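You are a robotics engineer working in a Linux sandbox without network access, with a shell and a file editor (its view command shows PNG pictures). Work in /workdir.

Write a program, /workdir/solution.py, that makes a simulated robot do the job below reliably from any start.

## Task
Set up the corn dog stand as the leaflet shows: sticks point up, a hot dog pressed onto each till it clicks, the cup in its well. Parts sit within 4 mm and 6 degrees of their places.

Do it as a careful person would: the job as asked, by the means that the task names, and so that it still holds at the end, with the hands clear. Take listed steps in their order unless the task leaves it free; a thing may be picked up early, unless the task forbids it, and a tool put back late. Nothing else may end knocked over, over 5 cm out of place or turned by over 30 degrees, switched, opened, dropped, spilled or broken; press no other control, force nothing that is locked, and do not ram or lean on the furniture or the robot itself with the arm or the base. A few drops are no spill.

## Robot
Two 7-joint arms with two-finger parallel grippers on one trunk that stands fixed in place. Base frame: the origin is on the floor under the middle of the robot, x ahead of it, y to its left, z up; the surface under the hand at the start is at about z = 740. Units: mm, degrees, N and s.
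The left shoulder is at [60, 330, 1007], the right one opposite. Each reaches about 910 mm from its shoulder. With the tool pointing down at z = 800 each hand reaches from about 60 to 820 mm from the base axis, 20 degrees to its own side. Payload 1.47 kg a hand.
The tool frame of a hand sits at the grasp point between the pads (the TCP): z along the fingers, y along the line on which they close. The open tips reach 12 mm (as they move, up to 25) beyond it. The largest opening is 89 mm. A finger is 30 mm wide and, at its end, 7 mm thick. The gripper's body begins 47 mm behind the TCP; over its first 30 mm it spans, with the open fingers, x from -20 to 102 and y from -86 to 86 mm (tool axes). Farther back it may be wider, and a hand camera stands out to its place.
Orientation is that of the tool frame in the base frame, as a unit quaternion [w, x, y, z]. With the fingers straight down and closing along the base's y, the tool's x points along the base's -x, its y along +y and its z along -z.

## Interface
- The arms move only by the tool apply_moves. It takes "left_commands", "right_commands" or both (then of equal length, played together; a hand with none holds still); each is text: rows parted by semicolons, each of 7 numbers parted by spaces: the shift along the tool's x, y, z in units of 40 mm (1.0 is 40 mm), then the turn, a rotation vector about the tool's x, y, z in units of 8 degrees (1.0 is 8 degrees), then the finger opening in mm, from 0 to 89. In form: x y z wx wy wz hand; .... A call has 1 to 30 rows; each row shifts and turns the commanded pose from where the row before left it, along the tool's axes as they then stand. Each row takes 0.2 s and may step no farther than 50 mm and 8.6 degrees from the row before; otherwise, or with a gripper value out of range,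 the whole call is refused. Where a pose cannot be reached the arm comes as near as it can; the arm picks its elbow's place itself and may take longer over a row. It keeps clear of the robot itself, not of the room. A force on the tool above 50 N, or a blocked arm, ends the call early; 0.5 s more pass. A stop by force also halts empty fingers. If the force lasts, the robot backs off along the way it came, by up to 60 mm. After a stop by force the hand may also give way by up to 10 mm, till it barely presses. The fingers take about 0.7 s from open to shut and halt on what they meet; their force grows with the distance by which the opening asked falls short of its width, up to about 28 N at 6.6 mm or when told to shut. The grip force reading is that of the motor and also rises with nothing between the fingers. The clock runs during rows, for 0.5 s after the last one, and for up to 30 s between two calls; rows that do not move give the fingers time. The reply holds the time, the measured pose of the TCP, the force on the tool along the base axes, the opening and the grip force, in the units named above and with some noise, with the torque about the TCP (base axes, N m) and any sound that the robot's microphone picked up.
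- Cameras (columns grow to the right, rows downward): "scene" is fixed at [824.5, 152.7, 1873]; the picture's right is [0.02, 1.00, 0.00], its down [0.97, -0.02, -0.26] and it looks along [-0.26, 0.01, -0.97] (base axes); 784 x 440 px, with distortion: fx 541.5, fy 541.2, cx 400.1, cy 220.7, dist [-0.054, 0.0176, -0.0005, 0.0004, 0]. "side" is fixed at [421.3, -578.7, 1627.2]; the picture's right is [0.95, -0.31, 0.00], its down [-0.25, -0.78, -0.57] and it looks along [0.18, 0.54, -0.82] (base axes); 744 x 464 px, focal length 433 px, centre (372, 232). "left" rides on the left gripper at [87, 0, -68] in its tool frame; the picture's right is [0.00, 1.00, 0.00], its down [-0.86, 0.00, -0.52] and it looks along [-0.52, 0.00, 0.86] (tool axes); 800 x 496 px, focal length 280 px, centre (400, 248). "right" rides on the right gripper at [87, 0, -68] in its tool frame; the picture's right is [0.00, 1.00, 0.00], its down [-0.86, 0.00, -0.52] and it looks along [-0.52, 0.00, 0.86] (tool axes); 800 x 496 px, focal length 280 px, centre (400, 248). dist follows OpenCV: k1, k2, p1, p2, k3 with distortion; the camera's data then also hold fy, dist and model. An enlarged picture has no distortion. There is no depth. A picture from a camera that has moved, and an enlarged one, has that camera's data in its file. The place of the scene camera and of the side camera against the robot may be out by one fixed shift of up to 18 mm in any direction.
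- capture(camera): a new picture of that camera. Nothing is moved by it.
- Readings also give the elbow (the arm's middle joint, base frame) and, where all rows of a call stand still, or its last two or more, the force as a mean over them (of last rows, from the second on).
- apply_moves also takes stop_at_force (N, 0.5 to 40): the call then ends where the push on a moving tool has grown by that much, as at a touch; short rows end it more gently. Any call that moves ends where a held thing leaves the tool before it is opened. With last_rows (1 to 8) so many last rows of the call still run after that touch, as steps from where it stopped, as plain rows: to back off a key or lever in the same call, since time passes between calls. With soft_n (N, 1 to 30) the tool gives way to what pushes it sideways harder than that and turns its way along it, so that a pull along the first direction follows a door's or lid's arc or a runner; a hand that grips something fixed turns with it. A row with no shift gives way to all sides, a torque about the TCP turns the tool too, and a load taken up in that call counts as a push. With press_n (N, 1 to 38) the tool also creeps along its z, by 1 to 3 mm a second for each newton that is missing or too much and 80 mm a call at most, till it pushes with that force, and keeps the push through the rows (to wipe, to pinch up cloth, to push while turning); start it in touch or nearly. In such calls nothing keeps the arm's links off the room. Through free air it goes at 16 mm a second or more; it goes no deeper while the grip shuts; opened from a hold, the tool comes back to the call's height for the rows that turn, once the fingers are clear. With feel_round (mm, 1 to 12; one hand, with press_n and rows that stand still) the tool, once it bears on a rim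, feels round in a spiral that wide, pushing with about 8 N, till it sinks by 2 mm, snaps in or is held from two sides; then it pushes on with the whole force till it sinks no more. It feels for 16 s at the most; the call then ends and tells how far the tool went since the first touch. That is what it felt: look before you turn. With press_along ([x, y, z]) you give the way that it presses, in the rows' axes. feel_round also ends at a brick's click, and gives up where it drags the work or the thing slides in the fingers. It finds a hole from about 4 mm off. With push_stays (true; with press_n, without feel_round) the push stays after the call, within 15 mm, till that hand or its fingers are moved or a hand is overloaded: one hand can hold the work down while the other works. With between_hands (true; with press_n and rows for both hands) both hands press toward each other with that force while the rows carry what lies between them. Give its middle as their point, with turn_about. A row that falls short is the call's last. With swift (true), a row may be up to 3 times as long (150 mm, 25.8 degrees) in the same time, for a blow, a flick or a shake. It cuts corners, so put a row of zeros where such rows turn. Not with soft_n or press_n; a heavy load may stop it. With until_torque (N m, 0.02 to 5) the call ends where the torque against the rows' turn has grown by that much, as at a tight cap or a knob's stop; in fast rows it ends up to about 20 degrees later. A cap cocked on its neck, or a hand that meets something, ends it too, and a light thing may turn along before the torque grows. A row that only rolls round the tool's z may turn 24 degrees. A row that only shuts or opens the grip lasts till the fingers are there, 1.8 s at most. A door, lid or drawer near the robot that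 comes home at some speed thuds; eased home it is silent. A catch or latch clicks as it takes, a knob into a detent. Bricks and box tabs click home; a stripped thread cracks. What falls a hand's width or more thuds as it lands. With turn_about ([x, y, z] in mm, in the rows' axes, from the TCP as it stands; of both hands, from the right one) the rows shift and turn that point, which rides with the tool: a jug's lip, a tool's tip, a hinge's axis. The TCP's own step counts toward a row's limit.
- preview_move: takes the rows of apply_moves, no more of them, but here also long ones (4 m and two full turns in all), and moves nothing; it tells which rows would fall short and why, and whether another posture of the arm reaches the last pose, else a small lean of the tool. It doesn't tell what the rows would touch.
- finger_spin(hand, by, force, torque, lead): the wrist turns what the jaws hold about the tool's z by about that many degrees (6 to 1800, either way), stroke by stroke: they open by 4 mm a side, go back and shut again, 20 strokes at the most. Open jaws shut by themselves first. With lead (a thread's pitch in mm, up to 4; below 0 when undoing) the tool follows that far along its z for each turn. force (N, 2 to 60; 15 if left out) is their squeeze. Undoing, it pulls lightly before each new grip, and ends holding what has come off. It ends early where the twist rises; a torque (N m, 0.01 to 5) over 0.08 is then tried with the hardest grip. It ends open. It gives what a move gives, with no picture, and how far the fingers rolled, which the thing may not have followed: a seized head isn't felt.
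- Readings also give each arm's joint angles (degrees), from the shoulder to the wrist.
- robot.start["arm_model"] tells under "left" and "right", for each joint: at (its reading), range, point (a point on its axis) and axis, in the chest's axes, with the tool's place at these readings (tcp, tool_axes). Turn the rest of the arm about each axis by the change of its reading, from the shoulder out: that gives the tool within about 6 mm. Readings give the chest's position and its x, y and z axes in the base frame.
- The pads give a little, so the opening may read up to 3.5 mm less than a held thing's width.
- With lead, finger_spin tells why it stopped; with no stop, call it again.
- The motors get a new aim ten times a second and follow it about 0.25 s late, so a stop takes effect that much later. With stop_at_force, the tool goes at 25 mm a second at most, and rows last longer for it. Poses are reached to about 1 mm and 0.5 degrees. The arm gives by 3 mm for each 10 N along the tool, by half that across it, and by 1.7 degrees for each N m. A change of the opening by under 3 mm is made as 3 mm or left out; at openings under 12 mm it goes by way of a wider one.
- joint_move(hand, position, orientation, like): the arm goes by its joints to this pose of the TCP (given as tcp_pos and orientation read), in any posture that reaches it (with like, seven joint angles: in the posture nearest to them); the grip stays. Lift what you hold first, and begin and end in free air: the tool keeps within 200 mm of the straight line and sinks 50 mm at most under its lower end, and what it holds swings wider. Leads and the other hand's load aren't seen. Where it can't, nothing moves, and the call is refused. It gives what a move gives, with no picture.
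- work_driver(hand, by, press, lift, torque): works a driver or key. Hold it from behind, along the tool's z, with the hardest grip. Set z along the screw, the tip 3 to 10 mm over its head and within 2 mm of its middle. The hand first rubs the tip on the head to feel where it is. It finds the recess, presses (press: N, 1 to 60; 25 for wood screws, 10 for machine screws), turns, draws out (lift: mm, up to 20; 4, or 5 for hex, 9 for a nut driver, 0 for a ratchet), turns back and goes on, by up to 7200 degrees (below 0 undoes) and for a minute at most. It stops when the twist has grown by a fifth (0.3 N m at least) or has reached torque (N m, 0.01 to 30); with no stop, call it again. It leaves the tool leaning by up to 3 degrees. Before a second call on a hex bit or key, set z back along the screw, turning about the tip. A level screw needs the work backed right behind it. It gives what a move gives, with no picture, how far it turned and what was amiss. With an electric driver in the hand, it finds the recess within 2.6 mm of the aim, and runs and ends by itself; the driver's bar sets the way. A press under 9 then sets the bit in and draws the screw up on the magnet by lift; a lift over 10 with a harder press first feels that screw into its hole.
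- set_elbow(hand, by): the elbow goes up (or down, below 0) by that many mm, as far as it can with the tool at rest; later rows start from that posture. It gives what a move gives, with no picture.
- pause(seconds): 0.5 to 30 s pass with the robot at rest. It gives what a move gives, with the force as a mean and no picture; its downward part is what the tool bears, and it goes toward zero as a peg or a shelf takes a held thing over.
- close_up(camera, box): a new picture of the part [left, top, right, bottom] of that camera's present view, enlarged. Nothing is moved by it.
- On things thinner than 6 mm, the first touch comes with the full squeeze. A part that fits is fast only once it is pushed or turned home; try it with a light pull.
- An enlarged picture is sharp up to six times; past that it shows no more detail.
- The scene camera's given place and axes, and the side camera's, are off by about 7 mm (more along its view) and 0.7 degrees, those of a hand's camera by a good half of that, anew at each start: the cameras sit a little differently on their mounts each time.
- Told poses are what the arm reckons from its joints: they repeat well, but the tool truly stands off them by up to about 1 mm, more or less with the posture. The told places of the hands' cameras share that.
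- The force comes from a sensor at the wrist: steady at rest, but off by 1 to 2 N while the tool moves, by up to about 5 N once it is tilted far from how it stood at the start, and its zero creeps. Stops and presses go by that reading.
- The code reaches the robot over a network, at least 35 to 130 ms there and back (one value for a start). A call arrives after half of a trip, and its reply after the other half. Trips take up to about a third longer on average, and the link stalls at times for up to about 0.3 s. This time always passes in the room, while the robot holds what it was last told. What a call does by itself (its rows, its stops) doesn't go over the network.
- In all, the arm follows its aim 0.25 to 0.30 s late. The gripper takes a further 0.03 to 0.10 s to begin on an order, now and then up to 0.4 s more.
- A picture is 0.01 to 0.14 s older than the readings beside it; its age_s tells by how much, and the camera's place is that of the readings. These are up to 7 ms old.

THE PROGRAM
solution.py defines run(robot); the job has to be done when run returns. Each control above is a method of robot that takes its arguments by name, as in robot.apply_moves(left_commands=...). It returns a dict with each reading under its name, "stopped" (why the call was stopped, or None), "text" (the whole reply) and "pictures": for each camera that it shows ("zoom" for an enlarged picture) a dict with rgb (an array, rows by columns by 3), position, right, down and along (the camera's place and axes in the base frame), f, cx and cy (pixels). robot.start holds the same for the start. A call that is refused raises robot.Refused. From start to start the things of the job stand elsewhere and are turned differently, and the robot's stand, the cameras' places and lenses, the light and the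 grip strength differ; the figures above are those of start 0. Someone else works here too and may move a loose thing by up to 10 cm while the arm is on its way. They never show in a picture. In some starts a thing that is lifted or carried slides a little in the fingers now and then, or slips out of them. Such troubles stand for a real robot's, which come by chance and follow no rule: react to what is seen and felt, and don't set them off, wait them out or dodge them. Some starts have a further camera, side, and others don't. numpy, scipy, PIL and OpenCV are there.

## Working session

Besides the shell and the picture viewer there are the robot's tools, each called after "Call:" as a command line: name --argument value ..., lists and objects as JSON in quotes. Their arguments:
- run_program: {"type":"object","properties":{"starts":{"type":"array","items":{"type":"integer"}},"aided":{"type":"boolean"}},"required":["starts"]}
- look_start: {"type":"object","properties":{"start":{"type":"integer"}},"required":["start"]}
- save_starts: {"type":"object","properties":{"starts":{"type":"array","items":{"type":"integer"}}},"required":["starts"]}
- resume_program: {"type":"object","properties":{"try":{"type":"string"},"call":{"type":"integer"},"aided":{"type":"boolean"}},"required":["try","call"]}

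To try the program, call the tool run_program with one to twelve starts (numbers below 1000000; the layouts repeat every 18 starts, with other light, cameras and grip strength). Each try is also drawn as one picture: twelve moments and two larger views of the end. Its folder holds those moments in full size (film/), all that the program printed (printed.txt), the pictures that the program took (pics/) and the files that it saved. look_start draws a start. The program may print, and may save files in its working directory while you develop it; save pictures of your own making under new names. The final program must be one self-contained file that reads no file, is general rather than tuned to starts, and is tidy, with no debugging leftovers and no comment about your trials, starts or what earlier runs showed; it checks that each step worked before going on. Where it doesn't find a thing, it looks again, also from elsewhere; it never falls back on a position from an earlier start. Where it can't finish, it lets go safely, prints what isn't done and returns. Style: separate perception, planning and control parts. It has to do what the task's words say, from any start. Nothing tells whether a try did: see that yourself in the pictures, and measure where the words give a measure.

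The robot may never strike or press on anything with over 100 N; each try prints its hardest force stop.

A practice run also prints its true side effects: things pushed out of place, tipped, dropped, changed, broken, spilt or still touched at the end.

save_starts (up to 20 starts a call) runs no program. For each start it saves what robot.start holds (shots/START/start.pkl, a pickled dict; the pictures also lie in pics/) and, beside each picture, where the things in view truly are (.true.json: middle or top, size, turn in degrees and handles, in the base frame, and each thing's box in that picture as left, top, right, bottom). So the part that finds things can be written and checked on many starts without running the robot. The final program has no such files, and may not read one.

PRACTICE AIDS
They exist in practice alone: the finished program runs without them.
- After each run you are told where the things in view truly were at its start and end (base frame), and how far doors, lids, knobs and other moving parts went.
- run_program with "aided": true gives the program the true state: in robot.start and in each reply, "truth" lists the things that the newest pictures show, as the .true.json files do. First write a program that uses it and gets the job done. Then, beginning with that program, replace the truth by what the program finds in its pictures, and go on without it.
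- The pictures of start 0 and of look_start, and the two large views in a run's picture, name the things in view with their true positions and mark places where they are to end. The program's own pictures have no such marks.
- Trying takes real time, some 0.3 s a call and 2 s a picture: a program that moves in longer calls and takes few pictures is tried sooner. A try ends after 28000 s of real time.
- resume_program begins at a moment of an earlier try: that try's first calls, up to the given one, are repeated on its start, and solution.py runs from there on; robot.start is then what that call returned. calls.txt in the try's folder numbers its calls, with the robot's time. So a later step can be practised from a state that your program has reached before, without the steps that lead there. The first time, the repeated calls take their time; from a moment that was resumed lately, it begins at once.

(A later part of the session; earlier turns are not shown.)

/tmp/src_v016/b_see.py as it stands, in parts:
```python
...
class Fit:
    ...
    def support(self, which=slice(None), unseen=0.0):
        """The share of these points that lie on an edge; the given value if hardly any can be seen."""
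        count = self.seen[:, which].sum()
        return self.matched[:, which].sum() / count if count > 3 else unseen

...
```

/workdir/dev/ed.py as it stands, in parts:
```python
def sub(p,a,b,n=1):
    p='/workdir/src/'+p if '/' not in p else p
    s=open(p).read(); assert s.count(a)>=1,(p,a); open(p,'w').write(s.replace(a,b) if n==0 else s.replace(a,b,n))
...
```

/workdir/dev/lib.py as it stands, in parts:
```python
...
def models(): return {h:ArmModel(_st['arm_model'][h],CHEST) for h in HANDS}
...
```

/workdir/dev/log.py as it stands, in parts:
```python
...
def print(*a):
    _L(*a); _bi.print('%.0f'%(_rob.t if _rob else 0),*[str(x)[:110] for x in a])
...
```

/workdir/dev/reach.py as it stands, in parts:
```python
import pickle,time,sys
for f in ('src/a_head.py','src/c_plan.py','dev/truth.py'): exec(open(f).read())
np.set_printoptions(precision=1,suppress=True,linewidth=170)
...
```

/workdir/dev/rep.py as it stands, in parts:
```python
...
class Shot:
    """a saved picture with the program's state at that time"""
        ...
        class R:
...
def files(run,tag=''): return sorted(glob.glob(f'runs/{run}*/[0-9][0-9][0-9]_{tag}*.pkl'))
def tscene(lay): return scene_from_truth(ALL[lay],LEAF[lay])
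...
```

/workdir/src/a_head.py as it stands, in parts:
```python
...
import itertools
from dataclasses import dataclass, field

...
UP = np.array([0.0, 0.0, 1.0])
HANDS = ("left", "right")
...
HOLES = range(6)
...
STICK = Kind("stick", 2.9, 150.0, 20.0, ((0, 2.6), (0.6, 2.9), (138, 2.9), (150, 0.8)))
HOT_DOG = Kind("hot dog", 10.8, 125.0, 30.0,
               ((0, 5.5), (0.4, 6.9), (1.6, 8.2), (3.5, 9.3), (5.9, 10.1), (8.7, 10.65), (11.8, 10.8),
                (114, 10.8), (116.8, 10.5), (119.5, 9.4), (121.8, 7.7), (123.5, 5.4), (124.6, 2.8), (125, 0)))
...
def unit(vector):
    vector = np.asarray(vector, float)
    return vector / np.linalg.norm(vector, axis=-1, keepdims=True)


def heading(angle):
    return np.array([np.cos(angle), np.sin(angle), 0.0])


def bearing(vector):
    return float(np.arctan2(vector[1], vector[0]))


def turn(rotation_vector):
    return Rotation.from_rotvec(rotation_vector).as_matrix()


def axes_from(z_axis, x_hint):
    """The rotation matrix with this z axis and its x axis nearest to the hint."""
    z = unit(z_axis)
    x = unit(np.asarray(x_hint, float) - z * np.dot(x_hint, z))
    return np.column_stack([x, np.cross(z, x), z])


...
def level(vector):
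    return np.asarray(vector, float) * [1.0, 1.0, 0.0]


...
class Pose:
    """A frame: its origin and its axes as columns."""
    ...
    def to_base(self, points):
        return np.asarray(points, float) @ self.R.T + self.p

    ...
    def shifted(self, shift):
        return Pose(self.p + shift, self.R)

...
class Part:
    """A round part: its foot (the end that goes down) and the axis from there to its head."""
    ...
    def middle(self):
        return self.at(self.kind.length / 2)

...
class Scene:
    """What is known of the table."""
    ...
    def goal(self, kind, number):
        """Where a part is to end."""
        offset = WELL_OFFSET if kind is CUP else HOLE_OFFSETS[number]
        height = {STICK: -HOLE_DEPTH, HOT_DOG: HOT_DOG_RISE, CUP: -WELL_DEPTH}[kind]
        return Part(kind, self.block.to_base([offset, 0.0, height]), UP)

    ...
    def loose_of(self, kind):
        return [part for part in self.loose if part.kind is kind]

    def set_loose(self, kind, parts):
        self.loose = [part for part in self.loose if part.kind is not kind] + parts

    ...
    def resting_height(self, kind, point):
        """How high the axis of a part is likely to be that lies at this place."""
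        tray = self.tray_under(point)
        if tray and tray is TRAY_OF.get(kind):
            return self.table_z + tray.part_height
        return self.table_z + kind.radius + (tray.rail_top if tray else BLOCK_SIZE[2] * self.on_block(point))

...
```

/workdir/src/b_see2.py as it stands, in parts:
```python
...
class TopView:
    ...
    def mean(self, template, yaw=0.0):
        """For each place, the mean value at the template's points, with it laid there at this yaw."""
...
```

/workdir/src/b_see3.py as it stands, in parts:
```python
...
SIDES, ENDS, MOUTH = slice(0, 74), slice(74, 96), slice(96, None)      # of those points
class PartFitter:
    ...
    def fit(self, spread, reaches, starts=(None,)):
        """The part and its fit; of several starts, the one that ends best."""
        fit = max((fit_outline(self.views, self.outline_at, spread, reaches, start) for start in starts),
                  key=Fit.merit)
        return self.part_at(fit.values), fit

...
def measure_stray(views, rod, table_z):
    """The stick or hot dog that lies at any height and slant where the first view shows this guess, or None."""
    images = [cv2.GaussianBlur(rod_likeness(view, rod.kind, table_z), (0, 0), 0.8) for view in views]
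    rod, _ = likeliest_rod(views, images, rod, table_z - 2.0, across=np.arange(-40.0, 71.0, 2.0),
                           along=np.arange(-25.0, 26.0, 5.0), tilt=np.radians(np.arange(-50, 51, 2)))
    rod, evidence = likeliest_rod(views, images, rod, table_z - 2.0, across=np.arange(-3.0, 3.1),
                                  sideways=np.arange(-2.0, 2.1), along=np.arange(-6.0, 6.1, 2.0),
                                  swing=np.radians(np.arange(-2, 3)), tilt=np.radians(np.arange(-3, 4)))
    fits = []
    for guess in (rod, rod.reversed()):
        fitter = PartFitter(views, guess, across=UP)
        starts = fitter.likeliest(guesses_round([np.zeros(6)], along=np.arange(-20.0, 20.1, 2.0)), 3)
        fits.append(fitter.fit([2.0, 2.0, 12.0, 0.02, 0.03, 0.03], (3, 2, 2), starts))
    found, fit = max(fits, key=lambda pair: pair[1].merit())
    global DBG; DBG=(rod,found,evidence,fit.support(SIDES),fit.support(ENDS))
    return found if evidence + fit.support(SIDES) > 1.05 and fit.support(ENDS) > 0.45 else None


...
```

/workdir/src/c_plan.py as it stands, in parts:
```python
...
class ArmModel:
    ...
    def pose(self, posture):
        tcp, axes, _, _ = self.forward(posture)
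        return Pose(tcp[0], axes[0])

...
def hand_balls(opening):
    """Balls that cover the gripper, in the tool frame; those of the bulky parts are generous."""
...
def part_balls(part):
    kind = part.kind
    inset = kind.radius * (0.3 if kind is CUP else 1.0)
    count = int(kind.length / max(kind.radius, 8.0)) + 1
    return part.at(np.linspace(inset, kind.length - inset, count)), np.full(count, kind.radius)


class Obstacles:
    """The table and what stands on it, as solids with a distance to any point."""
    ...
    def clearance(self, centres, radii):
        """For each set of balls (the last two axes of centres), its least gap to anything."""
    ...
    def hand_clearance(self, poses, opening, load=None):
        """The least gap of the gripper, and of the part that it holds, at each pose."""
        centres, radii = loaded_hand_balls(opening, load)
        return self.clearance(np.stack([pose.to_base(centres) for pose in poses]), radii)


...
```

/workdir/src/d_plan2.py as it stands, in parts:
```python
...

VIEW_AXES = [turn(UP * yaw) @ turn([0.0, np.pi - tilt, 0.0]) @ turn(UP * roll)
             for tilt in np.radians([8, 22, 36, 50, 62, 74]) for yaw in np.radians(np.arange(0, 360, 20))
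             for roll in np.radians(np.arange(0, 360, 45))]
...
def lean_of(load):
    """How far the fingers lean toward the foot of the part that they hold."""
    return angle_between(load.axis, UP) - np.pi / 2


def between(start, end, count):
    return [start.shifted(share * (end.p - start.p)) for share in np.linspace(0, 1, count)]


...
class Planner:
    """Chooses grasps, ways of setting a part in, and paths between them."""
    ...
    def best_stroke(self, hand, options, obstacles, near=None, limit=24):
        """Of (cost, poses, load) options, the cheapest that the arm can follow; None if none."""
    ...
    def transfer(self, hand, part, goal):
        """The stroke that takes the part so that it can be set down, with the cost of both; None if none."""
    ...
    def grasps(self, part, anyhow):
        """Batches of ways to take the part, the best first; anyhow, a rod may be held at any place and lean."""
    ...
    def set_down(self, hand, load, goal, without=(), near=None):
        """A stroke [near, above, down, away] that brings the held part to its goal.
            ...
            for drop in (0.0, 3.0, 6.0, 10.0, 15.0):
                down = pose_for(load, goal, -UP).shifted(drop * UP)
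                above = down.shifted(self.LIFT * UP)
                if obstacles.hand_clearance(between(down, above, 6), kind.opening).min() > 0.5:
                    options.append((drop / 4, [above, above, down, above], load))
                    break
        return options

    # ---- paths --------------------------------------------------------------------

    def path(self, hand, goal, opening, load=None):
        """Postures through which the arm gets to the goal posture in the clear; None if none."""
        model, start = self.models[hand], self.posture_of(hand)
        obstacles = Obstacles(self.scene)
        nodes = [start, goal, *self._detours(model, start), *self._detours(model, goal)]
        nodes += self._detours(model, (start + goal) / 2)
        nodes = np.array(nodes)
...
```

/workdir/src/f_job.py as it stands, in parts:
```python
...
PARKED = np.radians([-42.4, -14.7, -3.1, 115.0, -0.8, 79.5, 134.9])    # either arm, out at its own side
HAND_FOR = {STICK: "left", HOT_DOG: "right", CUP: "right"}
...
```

```bash
cd /workdir && python - <<'E'
exec(open('dev/ed.py').read())
sub('b_see3.py','    global DBG; DBG=(rod,found,evidence,fit.support(SIDES),fit.support(ENDS))\n','')
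sub('d_plan2.py','''    # ---- paths ---''','''    # ---- freeing a rod that can't be taken where it lies ---------------------------

    def escapes(self, rod):
        """Level shifts that bring the rod to where a hand can take it, the shortest first."""
        scene, obstacles = self.scene, Obstacles(self.scene, without=[rod])
        along, (centres, radii) = unit(level(rod.axis)), part_balls(rod)
        ways = [sign * way for way in (np.cross(UP, along), along) for sign in (1, -1)]
        for length, way in itertools.product((25.0, 50.0, 85.0, 130.0, 190.0), ways):
            swept = centres + np.multiply.outer(np.linspace(0.0, length, 20), way)[:, None]
            gaps = obstacles.clearance(swept, radii)
            moved = Part(rod.kind, rod.foot + length * way, rod.axis)
            if gaps.min() < min(gaps[0], 0.0) - 1.5 or moved.middle[0] < min(rod.middle[0], NEAREST_TO_EDGE):
                continue
            if gaps[-1] > 3.0:      # nothing bears it there
                height = scene.resting_height(rod.kind, moved.middle)
                moved = Part(rod.kind, level(moved.foot) + height * UP, along)
            then = replace(scene, loose=[moved if part is rod else part for part in scene.loose])
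            if any(Planner(then, self.models, self.posture_of).transfer(hand, moved, None) for hand in HANDS):
                yield length * way

    def shove(self, hand, rod, shift):
        """A stroke [hover, behind, pushed, lifted] by which the shut fingertips push the rod by this shift."""
        obstacles, way, options = Obstacles(self.scene, without=[rod]), unit(shift), []
        endways, (centres, radii) = way @ rod.axis, hand_balls(0.0)
        contact = rod.middle - np.round(endways) * rod.axis * rod.kind.length / 2
        around_rod = Obstacles(Scene(table_z=-np.inf, loose=[rod]))
        for tilt, yaw, roll in SHOVE_TURNS:
            axes = axes_from(way, UP)[:, ::-1] * [1, -1, 1] @ turn(UP * yaw) @ turn([0.0, np.pi - tilt, 0.0])
            balls = centres @ (axes := axes @ turn(UP * roll)).T
            bottoms = balls[:, 2] - radii
            edge = balls[bottoms < bottoms.min() + 1.0].mean(0)
            gap = max(rod.kind.radius - 6.0, 1.0)
            centred = Pose(contact - level(edge) + (gap - rod.kind.radius - bottoms.min()) * UP, axes)
            tries = [centred.shifted(-back * way) for back in np.arange(6.0, 46.0, 3.0)]
            backs = np.flatnonzero(around_rod.hand_clearance(tries, 0.0) > 3.0)
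            for aside in (0.0, 4.0, -4.0, 9.0, -9.0, 13.0, -13.0) if len(backs) else ():
                if abs(aside) > np.ptp(balls[bottoms < bottoms.min() + 1.0] @ np.cross(UP, way)) / 2 + 2.0:
                    break
                behind = tries[backs[0]].shifted(aside * np.cross(UP, way))
                pushed = behind.shifted(shift + 4.0 * way)
                hover, lifted = behind.shifted(-self.HOVER * axes[:, 2]), pushed.shifted(-self.HOVER * axes[:, 2])
                raised = [pose.shifted(2.0 * UP) for pose in
                          between(hover, behind, 4) + between(behind, pushed, 8) + between(pushed, lifted, 4)]
                if obstacles.hand_clearance(raised, 0.0).min() > 2.0:
                    options.append((tilt + abs(aside) / 10, [hover, behind, pushed, lifted], None))
                    break
        return self.best_stroke(hand, options, obstacles)

    # ---- paths ---''')
sub('d_plan2.py','''
VIEW_AXES =''','''NEAREST_TO_EDGE = 430.0       # no rod is pushed nearer to the robot than this

SHOVE_TURNS = np.radians([(tilt, yaw, roll) for tilt in (0, 18, 36, 52) for yaw in range(0, 360, 30 if tilt else 360)
                          for roll in (0, 90, 180, 270)])
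VIEW_AXES =''')
sub('a_head.py','import dataclass, field','import dataclass, field, replace')
sub('d_plan2.py','''            axes = axes_from(way, UP)[:, ::-1] * [1, -1, 1] @ turn(UP * yaw) @ turn([0.0, np.pi - tilt, 0.0])
            balls = centres @ (axes := axes @ turn(UP * roll)).T
''','''            axes = turn(UP * (bearing(way) + yaw)) @ turn([0.0, np.pi - tilt, 0.0]) @ turn(UP * roll)
            balls = centres @ axes.T
''')
E
cat > /tmp/ps.py <<'E'
exec(open('/workdir/dev/rep.py').read())
s=Shot('013_start1',2); M=s.arms.models
def case(lay,K,mid,yaw,placed,left=0):
    sc=tscene(lay); Q={h:PARKED for h in HANDS}; pl=Planner(sc,M,Q.get)
    H=HAND_FOR[K]; sh=M[H].points[0]; order=sorted(HOLES,key=lambda n:-np.linalg.norm(sc.goal(K,n).foot-sh))
    if K is HOT_DOG: sc.set_loose(STICK,[]); sc.stand={(STICK,k):sc.goal(STICK,k) for k in HOLES}
    for n in order[:placed]: sc.stand[K,n]=sc.goal(K,n)
    if callable(mid): mid,yaw=mid(sc)
    part=Part(K,np.array(mid,float)-K.length/2*heading(yaw),heading(yaw)); sc.set_loose(K,[part]); t0=time.process_time()
    if Obstacles(sc,[part]).clearance(*part_balls(part))<-0.5: return None
    o='%d %s %s %.0f:'%(lay,K.name,part.middle,np.degrees(yaw))
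    for tg,name in ((sc.goal(K,order[placed]),'direct'),(None,'relay')):
        for h in HANDS:
            if b:=pl.transfer(h,part,tg): return o+' %s %s %.1f@%.0f'%(name,h[0],b.cost,np.degrees(lean_of(b.load)))+' %.0fs'%(time.process_time()-t0)
    for sh in pl.escapes(part):
        for h in HANDS:
            if b:=pl.shove(h,part,sh): return o+' SHOVE %s %s %.1f'%(h[0],sh,b.cost)+' %.0fs'%(time.process_time()-t0)
        o+=' x'
    return o+' NONE %.0fs'%(time.process_time()-t0)
if __name__=='__main__':
  if sys.argv[1]=='k':
    print(case(15,STICK,[763,2,742.9],np.radians(82),5)); print(case(1,STICK,[682,234,742.9],np.radians(13),5)); print(case(2,HOT_DOG,[571,-108,786.8],bearing(tscene(2).block.R[:,0]),2))
    print(case(16,STICK,[618,-96,778.9],np.radians(113),5))
  else:
    rng=np.random.default_rng(int(sys.argv[1])); n=0
    while n<int(sys.argv[2]):
        lay=rng.integers(18); K=(STICK,HOT_DOG)[rng.integers(2)]; mode=rng.integers(3)
        def mid(sc):
            B=sc.block; y0=bearing(B.R[:,0]); sg=rng.choice([-1,1])
            if mode==0: return B.to_base([rng.uniform(-150,150),sg*(50+K.radius+rng.uniform(0,3)),K.radius-36]),y0
            if mode==1: return B.to_base([rng.uniform(-150,150),sg*(3+K.radius+rng.uniform(0,25)),K.radius]),y0+rng.normal()*0.1
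            return [rng.uniform(400,840),rng.uniform(-400,400),740+K.radius],rng.uniform(0,6.28)
        r=case(lay,K,mid,0,rng.integers(6))
        if r: print(['wall','top','open'][mode],r,flush=True); n+=1
E
OMP_NUM_THREADS=1 python /tmp/ps.py k
```

```text
15 stick [763.    2.  742.9] 82: x NONE 27s
1 stick [682.  234.  742.9] 13: relay l 8.7@0 2s
2 hot dog [ 571.  -108.   786.8] 1: SHOVE r [  0.4 -25.   -0. ] 1.0 9s
16 stick [618.  -96.  778.9] 113: relay l 6.7@0 3s
```

```bash
cd /workdir && cat > /tmp/t.py <<'E'
exec(open('/workdir/dev/rep.py').read())
s=Shot('017_start55',files('017_start55')[-1]); sc=s.scene; Q={h:PARKED for h in HANDS}; pl=Planner(sc,s.arms.models,Q.get)
print([(p.middle,p.axis) for p in sc.loose_of(STICK)])
part=[p for p in sc.loose_of(STICK) if p.middle[2]<750][0]; sc.set_loose(STICK,[part])
for o in pl.grasps(part,True):
    t=pl.best_stroke('left',o,Obstacles(sc)); print(len(o),t and t.cost,t and pl.set_down('left',t.load,None,[part]) is not None)
s=Shot('017_start51',files('017_start51')[-1]); sc=s.scene; pl=Planner(sc,s.arms.models,Q.get)
part=Part(STICK,np.array([763,2,742.9])-75*heading(1.43),heading(1.43)); sc.set_loose(STICK,[part])
bs=pl.best_stroke
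def spy(h,o,ob,*a):
    r=bs(h,o,ob,*a); print(h,len(o),sum(all(map(pl.models[h].may_reach,x[1])) for x in o),r and r.cost); return r
E=list(pl.escapes(part)); print(E)
pl.best_stroke=spy
for sh in E:
    for h in HANDS: pl.shove(h,part,sh)
E
OMP_NUM_THREADS=1 python /tmp/t.py
```

```text
[(array([681.3, 233.2, 742.3]), array([-1. , -0.2,  0. ]))]
0 None None
0 None None
0 None None
0 None None
0 None None
0 None None
[array([-49.5,   7. ,   0. ])]
left 29 0 None
right 29 1 None
```

```bash
cd /workdir && wc -l src/*.py && cat build.sh && cat src/a_head.py src/d_plan2.py
```

```text
   284 src/a_head.py
   266 src/b_see.py
   175 src/b_see2.py
   254 src/b_see3.py
   196 src/c_plan.py
   433 src/d_plan2.py
   127 src/e_control.py
   362 src/f_job.py
   301 src/g_job2.py
  2398 total
#!/bin/sh
cd /workdir; cat src/*.py > solution.py; for f in "$@"; do cat $f >> solution.py; done; python -c "import ast;ast.parse(open('solution.py').read())"; wc -l solution.py
"""Set up the corn dog stand: six sticks into the block, a hot dog onto each, the cup into its well.

Units are mm, N and radians unless a name says otherwise; places are in the robot's base frame.
The file has five parts: geometry, perception, planning, control and the job itself.
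"""
import contextlib
import copy
import enum
import itertools
from dataclasses import dataclass, field, replace

import cv2
import numpy as np
from scipy import ndimage
from scipy.optimize import least_squares
from scipy.spatial.transform import Rotation

# ======================================================================================
# Geometry: the parts' dimensions and small helpers
# ======================================================================================

UP = np.array([0.0, 0.0, 1.0])
HANDS = ("left", "right")
NOMINAL_TABLE_Z = 740.0
ARM_ERROR = 0.8       # how far a hand may truly stand off its reading, along each axis

BLOCK_SIZE = (360.0, 100.0, 36.0)
HOLES = range(6)
HOLE_OFFSETS = -155.0 + 46.0 * np.array(HOLES)  # along the block, from its middle toward the well
HOLE_RADIUS, HOLE_DEPTH, CHAMFER = 3.5, 30.0, 2.0
HOT_DOG_RISE = 56.5                           # of a hot dog's foot over the block, once it has clicked
WELL_OFFSET, WELL_RADIUS, WELL_DEPTH = 137.0, 29.6, 24.0


@dataclass(frozen=True)
class Kind:
    """A kind of round part."""
    name: str
    radius: float
    length: float
    opening: float        # finger opening for taking it and for letting it go
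    profile: tuple        # (distance from the foot, radius) along its outside

    def radius_at(self, distances):
        return np.interp(distances, *np.array(self.profile).T)


STICK = Kind("stick", 2.9, 150.0, 20.0, ((0, 2.6), (0.6, 2.9), (138, 2.9), (150, 0.8)))
HOT_DOG = Kind("hot dog", 10.8, 125.0, 30.0,
               ((0, 5.5), (0.4, 6.9), (1.6, 8.2), (3.5, 9.3), (5.9, 10.1), (8.7, 10.65), (11.8, 10.8),
                (114, 10.8), (116.8, 10.5), (119.5, 9.4), (121.8, 7.7), (123.5, 5.4), (124.6, 2.8), (125, 0)))
CUP = Kind("cup", 29.0, 130.0, 67.0, ((0, 29), (130, 29)))
CUP_MOUTH = 28.0                              # its inner radius
PLACES = {STICK: HOLES, HOT_DOG: HOLES, CUP: range(1)}      # the numbers of each kind's places in the stand


@dataclass(frozen=True)
class Tray:
    """A plate with two notched rails across which six parts lie."""
    length: float
    width: float
    plate: float          # thickness of the plate
    rail_offset: float    # from the middle line to the middle of a rail
    rail_floor: float     # height of the rails
    rail_top: float       # height of the pegs on them
    part_height: float    # height of the axis of a part in its notches


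STICK_REST = Tray(260.0, 110.0, 6.0, 42.0, 18.0, 22.0, 21.0)
RIBBED_BOARD = Tray(270.0, 140.0, 6.0, 38.0, 9.5, 21.0, 20.3)
TRAY_OF = {STICK: STICK_REST, HOT_DOG: RIBBED_BOARD}
RAIL_WIDTH = 10.0
NOTCH_OFFSETS = 43.0 * (np.arange(6) - 2.5)
LEAFLET_WIDTH, LEAFLET_DEPTH, LEAFLET_HEIGHT = 430.0, 160.0, 267.0
LEAFLET_SLANT = np.hypot(LEAFLET_DEPTH, LEAFLET_HEIGHT)


def other_hand(hand):
    return HANDS[hand == "left"]


def finger_reach(opening):
    """How far the fingertips stand beyond the TCP at the most; the fingers swing on links."""
    return np.sqrt(50.0 ** 2 - ((opening - 21.0) / 2) ** 2) - 25.0


def unit(vector):
    vector = np.asarray(vector, float)
    return vector / np.linalg.norm(vector, axis=-1, keepdims=True)


def heading(angle):
    return np.array([np.cos(angle), np.sin(angle), 0.0])


def bearing(vector):
    return float(np.arctan2(vector[1], vector[0]))


def turn(rotation_vector):
    return Rotation.from_rotvec(rotation_vector).as_matrix()


def axes_from(z_axis, x_hint):
    """The rotation matrix with this z axis and its x axis nearest to the hint."""
    z = unit(z_axis)
    x = unit(np.asarray(x_hint, float) - z * np.dot(x_hint, z))
    return np.column_stack([x, np.cross(z, x), z])


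def angle_between(a, b):
    return float(np.arccos(np.clip(np.dot(unit(a), unit(b)), -1.0, 1.0)))


def turn_between(axes, other):
    return float(np.arccos(np.clip((np.trace(axes.T @ other) - 1) / 2, -1.0, 1.0)))


def level(vector):
    return np.asarray(vector, float) * [1.0, 1.0, 0.0]


@dataclass(frozen=True, eq=False)
class Pose:
    """A frame: its origin and its axes as columns."""
    p: np.ndarray
    R: np.ndarray

    def to_base(self, points):
        return np.asarray(points, float) @ self.R.T + self.p

    def to_local(self, points):
        return (np.asarray(points, float) - self.p) @ self.R

    def shifted(self, shift):
        return Pose(self.p + shift, self.R)

    def __matmul__(self, other):
        return Pose(self.to_base(other.p), self.R @ other.R)

    def inverse(self):
        return Pose(-self.p @ self.R, self.R.T)


def flat_pose(x, y, z, yaw):
    return Pose(np.array([x, y, z], float), turn(UP * yaw))


def lies_within(pose, size, point):
    return bool((np.abs(pose.to_local(point)[:2]) < np.array(size) / 2).all())


def leaflet_face(leaflet):
    """The middle of the leaflet's face: z up its slope, x toward its back."""
    slope = np.array([LEAFLET_DEPTH, 0.0, LEAFLET_HEIGHT])
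    return leaflet @ Pose(slope / 2, axes_from(slope, [1, 0, 0]))


@dataclass(frozen=True, eq=False)
class Part:
    """A round part: its foot (the end that goes down) and the axis from there to its head."""
    kind: Kind
    foot: np.ndarray
    axis: np.ndarray
    girth: float = 1.0    # how thick it looks, against its kind; a squeezed hot dog is slimmer

    def at(self, distance):
        return self.foot + np.multiply.outer(distance, self.axis)

    @property
    def middle(self):
        return self.at(self.kind.length / 2)

    @property
    def head(self):
        return self.at(self.kind.length)

    def moved(self, pose):
        return Part(self.kind, pose.to_base(self.foot), pose.R @ self.axis, self.girth)

    def reversed(self):
        return Part(self.kind, self.head, -self.axis, self.girth)

    def gripped(self, tool):
        """The part as the closing fingers leave it: midway between the pads and along them."""
        distance, across = (tool.p - self.foot) @ self.axis, tool.R[:, 1]
        grip = self.at(distance) - across * ((self.at(distance) - tool.p) @ across)
        axis = unit(self.axis - across * (self.axis @ across))
        return Part(self.kind, grip - distance * axis, axis, 0.94 if self.kind is HOT_DOG else 1.0)

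    def motion_to(self, other):
        """The least motion that lays this part onto the other."""
        axes = Rotation.align_vectors([other.axis], [self.axis])[0].as_matrix()
        return Pose(other.middle - axes @ self.middle, axes)

    def distance_to(self, other):
        return float(max(np.linalg.norm(self.foot - other.foot), np.linalg.norm(self.head - other.head)))

    def hides(self, eye, points, margin=0.7):
        """Which of the points lie behind the part, seen from the eye."""
        start, rays = eye - self.foot, points - eye
        height, climbs = start @ self.axis, rays @ self.axis + 1e-9
        start, rays = start - height * self.axis, rays - np.outer(climbs, self.axis)
        a, b = (rays ** 2).sum(1) + 1e-9, rays @ start
        root = np.sqrt(np.maximum(b ** 2 - a * (start @ start - (self.kind.radius + margin) ** 2), 0.0))
        ends = (np.array([[-margin], [self.kind.length + margin]]) - height) / climbs
        return (np.maximum((-b - root) / a, ends.min(0)).clip(0.0)
                < np.minimum((-b + root) / a, ends.max(0)).clip(None, 1.0))


@dataclass
class Scene:
    """What is known of the table."""
    table_z: float = NOMINAL_TABLE_Z
    block: Pose = None                             # middle of the top face, x toward the well
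    trays: dict = field(default_factory=dict)      # Tray -> Pose on the table, x along the rails
    leaflet: Pose = None                           # middle of its front foot, x toward its back
    loose: list = field(default_factory=list)      # the parts that lie or stand about
    stand: dict = field(default_factory=dict)      # (kind, number of a place) -> the part that stands there
    doubt: float = 0.0                             # how far off all of these places may be

    def goal(self, kind, number):
        """Where a part is to end."""
        offset = WELL_OFFSET if kind is CUP else HOLE_OFFSETS[number]
        height = {STICK: -HOLE_DEPTH, HOT_DOG: HOT_DOG_RISE, CUP: -WELL_DEPTH}[kind]
        return Part(kind, self.block.to_base([offset, 0.0, height]), UP)

    def vacant(self, kind):
        return [number for number in PLACES[kind] if (kind, number) not in self.stand]

    def loose_of(self, kind):
        return [part for part in self.loose if part.kind is kind]

    def set_loose(self, kind, parts):
        self.loose = [part for part in self.loose if part.kind is not kind] + parts

    def parts(self):
        return [*self.loose, *self.stand.values()]

    def on_block(self, point):
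        return lies_within(self.block, BLOCK_SIZE[:2], point)

    def tray_under(self, point):
        for tray, pose in self.trays.items():
            if lies_within(pose, (tray.length, tray.width), point):
                return tray
        return None

    def resting_height(self, kind, point):
        """How high the axis of a part is likely to be that lies at this place."""
        tray = self.tray_under(point)
        if tray and tray is TRAY_OF.get(kind):
            return self.table_z + tray.part_height
        return self.table_z + kind.radius + (tray.rail_top if tray else BLOCK_SIZE[2] * self.on_block(point))

    def laid_to_rest(self, rod, eye):
        """A rod that seems to lie level on what is under it, put just there; it looks the same from the eye."""
        heights = [self.resting_height(rod.kind, rod.middle), self.table_z + rod.kind.radius]
        heights += [heights[1] + tray.plate for tray in [self.tray_under(rod.middle)] if tray]
        height = min(heights, key=lambda height: abs(height - rod.middle[2] + 2.0))
        if abs(rod.middle[2] - height) > 7.0 or abs(rod.axis[2]) > 0.06:
            return rod
        foot, head = (end + (eye - end) * (height - end[2]) / (eye[2] - end[2]) for end in (rod.foot, rod.head))
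        axis = unit(head - foot)
        return Part(rod.kind, (foot + head - rod.kind.length * axis) / 2, axis)

    def in_notch(self, part):
        if part.kind not in TRAY_OF:
            return False
        ends = self.trays[TRAY_OF[part.kind]].to_local([part.foot, part.head])
        return abs(ends[:, 1].mean()) < 30.0 and np.abs(ends[:, :1] - NOTCH_OFFSETS).max(0).min() < 9.0

    def move_block(self, pose):
        """Note that the block, with all that stands in it, is at this pose."""
        self.stand = {place: part.moved(pose @ self.block.inverse()) for place, part in self.stand.items()}
        self.block = pose

    def move_tray(self, tray, pose):
        """Note that the tray, with all that lies on it, is at this pose."""
        if tray in self.trays:
            motion = pose @ self.trays[tray].inverse()
            self.loose = [part.moved(motion) if self.tray_under(part.middle) is tray else part
                          for part in self.loose]
        self.trays[tray] = pose

# In the order of preference: how far the fingers lean toward a part's foot (degrees), and how far
# from its foot they hold it.
LEANS = {STICK: (40, 32, 47, 24, 16, 9), HOT_DOG: (40, 32, 47, 24, 16, 9), CUP: (60, 70, 50, 40, 80, 30, 20, 90, 10)}
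GRIP_DISTANCES = {STICK: (95, 85, 75), HOT_DOG: (72, 62, 80)}
ENGAGEMENT = {STICK: HOLE_DEPTH, HOT_DOG: STICK.length - HOLE_DEPTH - HOT_DOG_RISE, CUP: WELL_DEPTH}
# Ways to let the camera see the block past a held part: the fingers' least lean, and a step back and aside.
PEEKS = {STICK: [(40, 0, 0)], HOT_DOG: [(40, 90, 30), (52, 55, 30), (65, 20, 30)], CUP: [(40, 0, 0)]}
SLIDE = {STICK: 15.0, HOT_DOG: 10.0, CUP: 35.0}      # room left under a carried part, for it may slide down
NEAREST_TO_EDGE = 430.0       # no rod is pushed nearer to the robot than this

SHOVE_TURNS = np.radians([(tilt, yaw, roll) for tilt in (0, 18, 36, 52) for yaw in range(0, 360, 30 if tilt else 360)
                          for roll in (0, 90, 180, 270)])
VIEW_AXES = [turn(UP * yaw) @ turn([0.0, np.pi - tilt, 0.0]) @ turn(UP * roll)
             for tilt in np.radians([8, 22, 36, 50, 62, 74]) for yaw in np.radians(np.arange(0, 360, 20))
             for roll in np.radians(np.arange(0, 360, 45))]


@dataclass
class Stroke:
    """A run of straight tool moves, and the posture in which to begin it."""
    cost: float
    poses: list
    posture: np.ndarray
    load: Part = None       # the part in the tool frame


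def grasp_pose(part, approach, lean, distance, depth):
    """The tool across the part, leaning so that its fingers and its camera face the part's foot.

    The part's axis crosses the tool's at that distance from the foot and that depth beyond the TCP.
    """
    z_axis = np.cos(lean) * approach - np.sin(lean) * part.axis
    axes = axes_from(z_axis, -np.cos(lean) * part.axis - np.sin(lean) * approach)
    return Pose(part.at(distance) - depth * z_axis, axes)


def pose_for(load, goal, direction):
    """The tool pose that brings the held part to the goal, with the fingers facing that way."""
    in_tool = axes_from(load.axis, np.cross([0.0, 1.0, 0.0], load.axis))
    axes = axes_from(goal.axis, direction) @ in_tool.T
    return Pose(goal.foot - axes @ load.foot, axes)


def facing(tool):
    """The level way in which the fingers of a tool face that holds an upright part."""
    way = unit(np.cross(UP, tool.R[:, 1]))
    return way * np.sign(way @ (tool.R[:, 2] - tool.R[:, 0]))


def lean_of(load):
    """How far the fingers lean toward the foot of the part that they hold."""
    return angle_between(load.axis, UP) - np.pi / 2


def between(start, end, count):
    return [start.shifted(share * (end.p - start.p)) for share in np.linspace(0, 1, count)]


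def shortfall(value, wanted):
    return max(1.0 - float(value) / wanted, 0.0)


def cramped(room):
    """The cost of working with so little room round the hand."""
    return 5.0 * shortfall(room, 7.0) ** 2 + 1.5 * shortfall(room, 22.0)


class Planner:
    """Chooses grasps, ways of setting a part in, and paths between them."""

    HOVER = 60.0            # from where a grasp is approached
    TOUCH_DOWN = 3.5        # how much lower the fingers are sent where they have to feel for the ground
    LIFT = 60.0
    BACK_OFF = 55.0

    def __init__(self, scene, models, posture_of):
        self.scene, self.models, self.posture_of = scene, models, posture_of
< truncated lines 376-493 >
...stacles)]
        else:
            options = self.notch_options(load, obstacles)
        return self.best_stroke(hand, options, obstacles, near)

    def top_press(self, hand, part):
        """A stroke [near, above, touch] by which the shut fingertips' lower edge comes down on a part's head."""
        obstacles, options = Obstacles(self.scene, without=[part]), []
        for lean, direction in itertools.product(np.radians([75, 60, 45]), self._directions()):
            axes = grasp_pose(part, direction, lean, 0.0, 0.0).R
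            touch = Pose(part.head - axes @ [13.0, 0.0, finger_reach(0.0)], axes)
            above = touch.shifted(20.0 * UP)
            near = above.shifted(-110.0 * np.cos(lean) * direction)
            room = obstacles.hand_clearance([near, above, touch.shifted(-6.0 * UP)], 0.0).min()
            if room > 1.5:
                options.append((np.cos(lean) + cramped(room), [near, above, touch], None))
        return self.best_stroke(hand, options, obstacles)

    def _directions(self):
        """Level ways for the fingers to face."""
        return [self.scene.block.R @ heading(yaw) for yaw in np.radians(np.arange(0, 360, 10))]

    def take_options(self, part, faced, lean, distances):
        """Ways to take a lying part, leaning toward the foot of faced: (cost, [hover, grasp, lifted], load)."""
        obstacles, kind = Obstacles(self.scene, without=[part]), part.kind
        down = unit(part.axis * part.axis[2] - UP)
        side = np.cross(part.axis, down)
        tip = finger_reach(kind.opening)
        overlaps = np.array([13.5, 12.0, 10.5, 9.0, 7.5, 6.0] + [4.5, 3.0, 1.8] * bool(lean == 0))
        corner = 15.0 * np.sin(lean) - 3.5 * (np.sin(lean) + np.cos(lean) - 1)
        depths = tip - (overlaps - corner) / np.cos(lean)
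        options = []
        for roll in np.radians([0, -8, 8, -16, 16, -24, 24, -32, 32, -40, 40]):
            approach = np.cos(roll) * down + np.sin(roll) * side
            for preference, distance in enumerate(distances):
                poses = [grasp_pose(faced, approach, lean, distance, depth) for depth in depths]
                gaps = obstacles.hand_clearance(poses, kind.opening)
                fitting = np.flatnonzero((gaps >= np.minimum(2.4, 0.35 * overlaps)) & (depths < tip + 1))
                if not len(fitting):
                    continue
                grasp, overlap = poses[fitting[0]], overlaps[fitting[0]]
                hover, lifted = grasp.shifted(-self.HOVER * approach), grasp.shifted(self.LIFT * UP)
                way_in = obstacles.hand_clearance(between(grasp, hover, 6), kind.opening)
                way_out = obstacles.hand_clearance(between(grasp, lifted, 6), 2 * kind.radius)
                if min(way_in.min(), way_out.min()) < min(way_in[0], 2.0) - 0.1:
                    continue
                room = min(way_in[3:].min(), way_out[3:].min())
                cost = (0.15 * preference + 3.0 * roll ** 2 + 5.0 * shortfall(overlap, 13.0) ** 2
                        + 3.0 * shortfall(room, 16.0))
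                felt = grasp.shifted(self.TOUCH_DOWN * approach * (overlap < 4.0))
                options.append((float(cost), [hover, felt, lifted], part.moved(grasp.inverse())))
        return options

    def cup_options(self, cup, lean):
        """Ways to take the standing cup near its rim."""
        obstacles, options = Obstacles(self.scene, without=[cup]), []
        for yaw in np.radians(np.arange(0, 360, 15)):
            grasp = grasp_pose(cup, heading(yaw), lean, CUP.length - 28.0, 2.0)
            hover, lifted = grasp.shifted(self.HOVER * UP), grasp.shifted(self.LIFT * UP)
            room = obstacles.hand_clearance(between(grasp, hover, 3), 89.0).min()
            if room > 4.0:
                options.append((3.0 * shortfall(room, 25.0), [hover, grasp, lifted], cup.moved(grasp.inverse())))
        return options

    def seat_options(self, load, goal, obstacles):
        """Ways to lower the held part onto its goal: (cost, [near, above, seated, away], load)."""
        kind, block, options = load.kind, self.scene.block, []
        for direction in self._directions():
            seated = pose_for(load, goal, direction)
            above = seated.shifted((ENGAGEMENT[kind] + 20.0) * UP)
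            away = seated.shifted(self.BACK_OFF * (UP if kind is CUP else unit(0.35 * UP - direction)))
            room = min(obstacles.hand_clearance(between(seated, above, 4), 2 * kind.radius).min(),
                       obstacles.hand_clearance(between(seated, away, 4), kind.opening).min())
            if room < 1.5:
                continue
            left = np.cross(UP, direction)
            hidden_by_row = kind is HOT_DOG and abs(direction @ block.R[:, 1]) < 0.3
            for lean, back, aside in PEEKS[kind]:
                pitch = max(np.radians(lean) - lean_of(load), 0.0)
                shift = np.copysign(aside, left @ (block.p - goal.foot)) * left - back * direction
                near = Pose(above.p + shift + SLIDE[kind] * UP, turn(pitch * left) @ above.R)
                way_in = obstacles.hand_clearance(between(above, near, 4), 2 * kind.radius, load)
                if way_in.min() > min(room, 10.0, way_in[0]) - 1.0:
                    cost = cramped(room) + 0.7 * hidden_by_row + 0.3 * pitch
                    options.append((cost, [near, above, seated, away], load))
        return options

    def free_spots(self, obstacles):
        """Places for the cup between the other things, near the robot's middle: (cost, place)."""
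        scene = self.scene
        corners = [box_solid(pose, [tray.length, tray.width, 0.0]) for tray, pose in scene.trays.items()]
        corners += [box_solid(scene.block, BLOCK_SIZE), box_solid(scene.leaflet, [0.0, LEAFLET_WIDTH, 0.0])]
        surely_table = cv2.convexHull(np.vstack(corners)[:, :2].astype(np.float32))
        spots = []
        for spot in at_height(TABLE_GRID[::10, ::10].reshape(-1, 2), scene.table_z):
            if cv2.pointPolygonTest(surely_table, tuple(spot[:2]), True) > CUP.radius + 5.0:
                room = obstacles.distances(spot + np.outer([5.0, 70.0, 130.0], UP)).min()
                if room > CUP.radius + 20.0:
                    cost = np.linalg.norm(spot[:2] - [520.0, 0.0]) / 150 + 2.0 * shortfall(room, 110.0)
                    spots.append((float(cost), spot))
        return sorted(spots, key=lambda spot: spot[0])[:4]

    def notch_options(self, load, obstacles):
        """Ways to lay the held rod into a free notch of its tray."""
        kind, tray = load.kind, TRAY_OF[load.kind]
        pose, options = self.scene.trays[tray], []
        for offset, way in itertools.product(NOTCH_OFFSETS, (1, -1)):
            middle, axis = pose.to_base([offset, 0.0, tray.part_height]), way * pose.R[:, 1]
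            goal = Part(kind, middle - axis * kind.length / 2, axis)
            if any(np.linalg.norm(other.at(np.linspace(0, other.kind.length, 16))[:, None] - part_balls(goal)[0],
                                  axis=2).min() < 25.0 for other in obstacles.parts):
                continue
            for drop in (0.0, 3.0, 6.0, 10.0, 15.0):
                down = pose_for(load, goal, -UP).shifted(drop * UP)
                above = down.shifted(self.LIFT * UP)
                if obstacles.hand_clearance(between(down, above, 6), kind.opening).min() > 0.5:
                    options.append((drop / 4, [above, above, down, above], load))
                    break
        return options

    # ---- freeing a rod that can't be taken where it lies ---------------------------

    def escapes(self, rod):
        """Level shifts that bring the rod to where a hand can take it, the shortest first."""
        scene, obstacles = self.scene, Obstacles(self.scene, without=[rod])
        along, (centres, radii) = unit(level(rod.axis)), part_balls(rod)
        ways = [sign * way for way in (np.cross(UP, along), along) for sign in (1, -1)]
        for length, way in itertools.product((25.0, 50.0, 85.0, 130.0, 190.0), ways):
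            swept = centres + np.multiply.outer(np.linspace(0.0, length, 20), way)[:, None]
            gaps = obstacles.clearance(swept, radii)
            moved = Part(rod.kind, rod.foot + length * way, rod.axis)
            if gaps.min() < min(gaps[0], 0.0) - 1.5 or moved.middle[0] < min(rod.middle[0], NEAREST_TO_EDGE):
                continue
            if gaps[-1] > 3.0:      # nothing bears it there
                height = scene.resting_height(rod.kind, moved.middle)
                moved = Part(rod.kind, level(moved.foot) + height * UP, along)
            then = replace(scene, loose=[moved if part is rod else part for part in scene.loose])
            if any(Planner(then, self.models, self.posture_of).transfer(hand, moved, None) for hand in HANDS):
                yield length * way

    def shove(self, hand, rod, shift):
        """A stroke [hover, behind, pushed, lifted] by which the shut fingertips push the rod by this shift."""
        obstacles, way, options = Obstacles(self.scene, without=[rod]), unit(shift), []
        endways, (centres, radii) = way @ rod.axis, hand_balls(0.0)
        contact = rod.middle - np.round(endways) * rod.axis * rod.kind.length / 2
        around_rod = Obstacles(Scene(table_z=-np.inf, loose=[rod]))
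        for tilt, yaw, roll in SHOVE_TURNS:
            axes = turn(UP * (bearing(way) + yaw)) @ turn([0.0, np.pi - tilt, 0.0]) @ turn(UP * roll)
            balls = centres @ axes.T
            bottoms = balls[:, 2] - radii
            edge = balls[bottoms < bottoms.min() + 1.0].mean(0)
            gap = max(rod.kind.radius - 6.0, 1.0)
            centred = Pose(contact - level(edge) + (gap - rod.kind.radius - bottoms.min()) * UP, axes)
            tries = [centred.shifted(-back * way) for back in np.arange(6.0, 46.0, 3.0)]
            backs = np.flatnonzero(around_rod.hand_clearance(tries, 0.0) > 3.0)
            for aside in (0.0, 4.0, -4.0, 9.0, -9.0, 13.0, -13.0) if len(backs) else ():
                if abs(aside) > np.ptp(balls[bottoms < bottoms.min() + 1.0] @ np.cross(UP, way)) / 2 + 2.0:
                    break
                behind = tries[backs[0]].shifted(aside * np.cross(UP, way))
                pushed = behind.shifted(shift + 4.0 * way)
                hover, lifted = behind.shifted(-self.HOVER * axes[:, 2]), pushed.shifted(-self.HOVER * axes[:, 2])
                raised = [pose.shifted(2.0 * UP) for pose in
                          between(hover, behind, 4) + between(behind, pushed, 8) + between(pushed, lifted, 4)]
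                if obstacles.hand_clearance(raised, 0.0).min() > 2.0:
                    options.append((tilt + abs(aside) / 10, [hover, behind, pushed, lifted], None))
                    break
        return self.best_stroke(hand, options, obstacles)

    # ---- paths --------------------------------------------------------------------

    def path(self, hand, goal, opening, load=None):
        """Postures through which the arm gets to the goal posture in the clear; None if none."""
        model, start = self.models[hand], self.posture_of(hand)
        obstacles = Obstacles(self.scene)
        nodes = [start, goal, *self._detours(model, start), *self._detours(model, goal)]
        nodes += self._detours(model, (start + goal) / 2)
        nodes = np.array(nodes)
        room = np.minimum(self._gaps(hand, nodes, obstacles, opening, load), TRANSIT_CLEARANCE + 4)
        usable = [i for i in range(len(nodes)) if i < 2 or room[i] > TRANSIT_CLEARANCE]
        lengths = np.linalg.norm(nodes[:, None] - nodes, axis=2) + 0.4
        routes = [[0, 1]] + [[0, i, 1] for i in usable[2:]]
        routes += [[0, i, j, 1] for i in usable[2:] for j in usable[2:] if i != j]
        routes.sort(key=lambda route: sum(lengths[i, j] for i, j in zip(route, route[1:])))
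        verdicts = {}
        for route in routes:
            legs = list(zip(route, route[1:]))
            if not all(verdicts.get(leg, True) for leg in legs):
                continue
            for i, j in legs:
                if (i, j) not in verdicts:
                    verdicts[i, j] = self._leg_is_clear(hand, nodes[i], nodes[j], room[i], room[j],
                                                        obstacles, opening, load)
                if not verdicts[i, j]:
                    break
            else:
                return [step for i, j in legs for step in self._short_legs(model, nodes[i], nodes[j], load)]
        return None

    @staticmethod
    def _detours(model, posture):
        """Postures that hold the tool higher, or drawn back, from where this one holds it."""
        pose = model.pose(posture)
        back, home = -pose.R[:, 2], unit((model.points[0] - pose.p) * [1, 1, 0])
        shifts = np.array([60 * UP, 130 * UP, 210 * UP, 300 * UP, 80 * back, 80 * back + 110 * UP,
                           120 * home + 120 * UP, 200 * home + 240 * UP])
        found, reached = model.solve(pose.p + shifts, pose.R, np.tile(posture, (len(shifts), 1)))
        return list(found[reached])

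    def _gaps(self, hand, postures, obstacles, opening, load):
        tcp, axes, _, _ = self.models[hand].forward(postures)
        poses = [Pose(p, R) for p, R in zip(tcp, axes)]
        return np.minimum(obstacles.hand_clearance(poses, opening, load),
                          self._body_clearance(hand, postures, obstacles, opening, load))

    def _leg_is_clear(self, hand, start, end, start_room, end_room, obstacles, opening, load):
        count = int(np.abs(end - start).sum() / np.radians(2.5)) + 4
        postures = np.linspace(start, end, count)
        tcp = self.models[hand].forward(postures)[0]
        from_start = np.linalg.norm(tcp - tcp[0], axis=1)
        from_end = np.linalg.norm(tcp - tcp[-1], axis=1)
        wanted = np.minimum.reduce([TRANSIT_CLEARANCE + 0.1 * np.minimum(from_start, from_end).clip(0, 150),
                                    start_room - 2 + 0.1 * from_start, end_room - 2 + 0.1 * from_end])
        return all((self._gaps(hand, postures[part], obstacles, opening, load) >= wanted[part]).all()
                   for part in (slice(None, None, 6), slice(None)))

    def _short_legs(self, model, start, end, load):
        """Split a leg until the tool keeps near the direct way, as a joint move asks."""
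        tcp, axes, _, _ = model.forward(np.linspace(start, end, 21))
        bulge = np.linalg.norm(tcp - np.linspace(tcp[0], tcp[-1], 21), axis=1).max()
        sag = min(tcp[0, 2], tcp[-1, 2]) - tcp[:, 2].min()
        turns = Rotation.from_matrix(axes[0].T @ axes)
        direct = Rotation.from_rotvec(np.linspace(np.zeros(3), turns[-1].as_rotvec(), 21))
        wobble = (direct.inv() * turns).magnitude().max()
        if bulge < 140.0 and sag < 30.0 and (load is None or wobble < np.radians(4.5)):
            return [end]
        middle = (start + end) / 2
        return self._short_legs(model, start, middle, load) + self._short_legs(model, middle, end, load)
```

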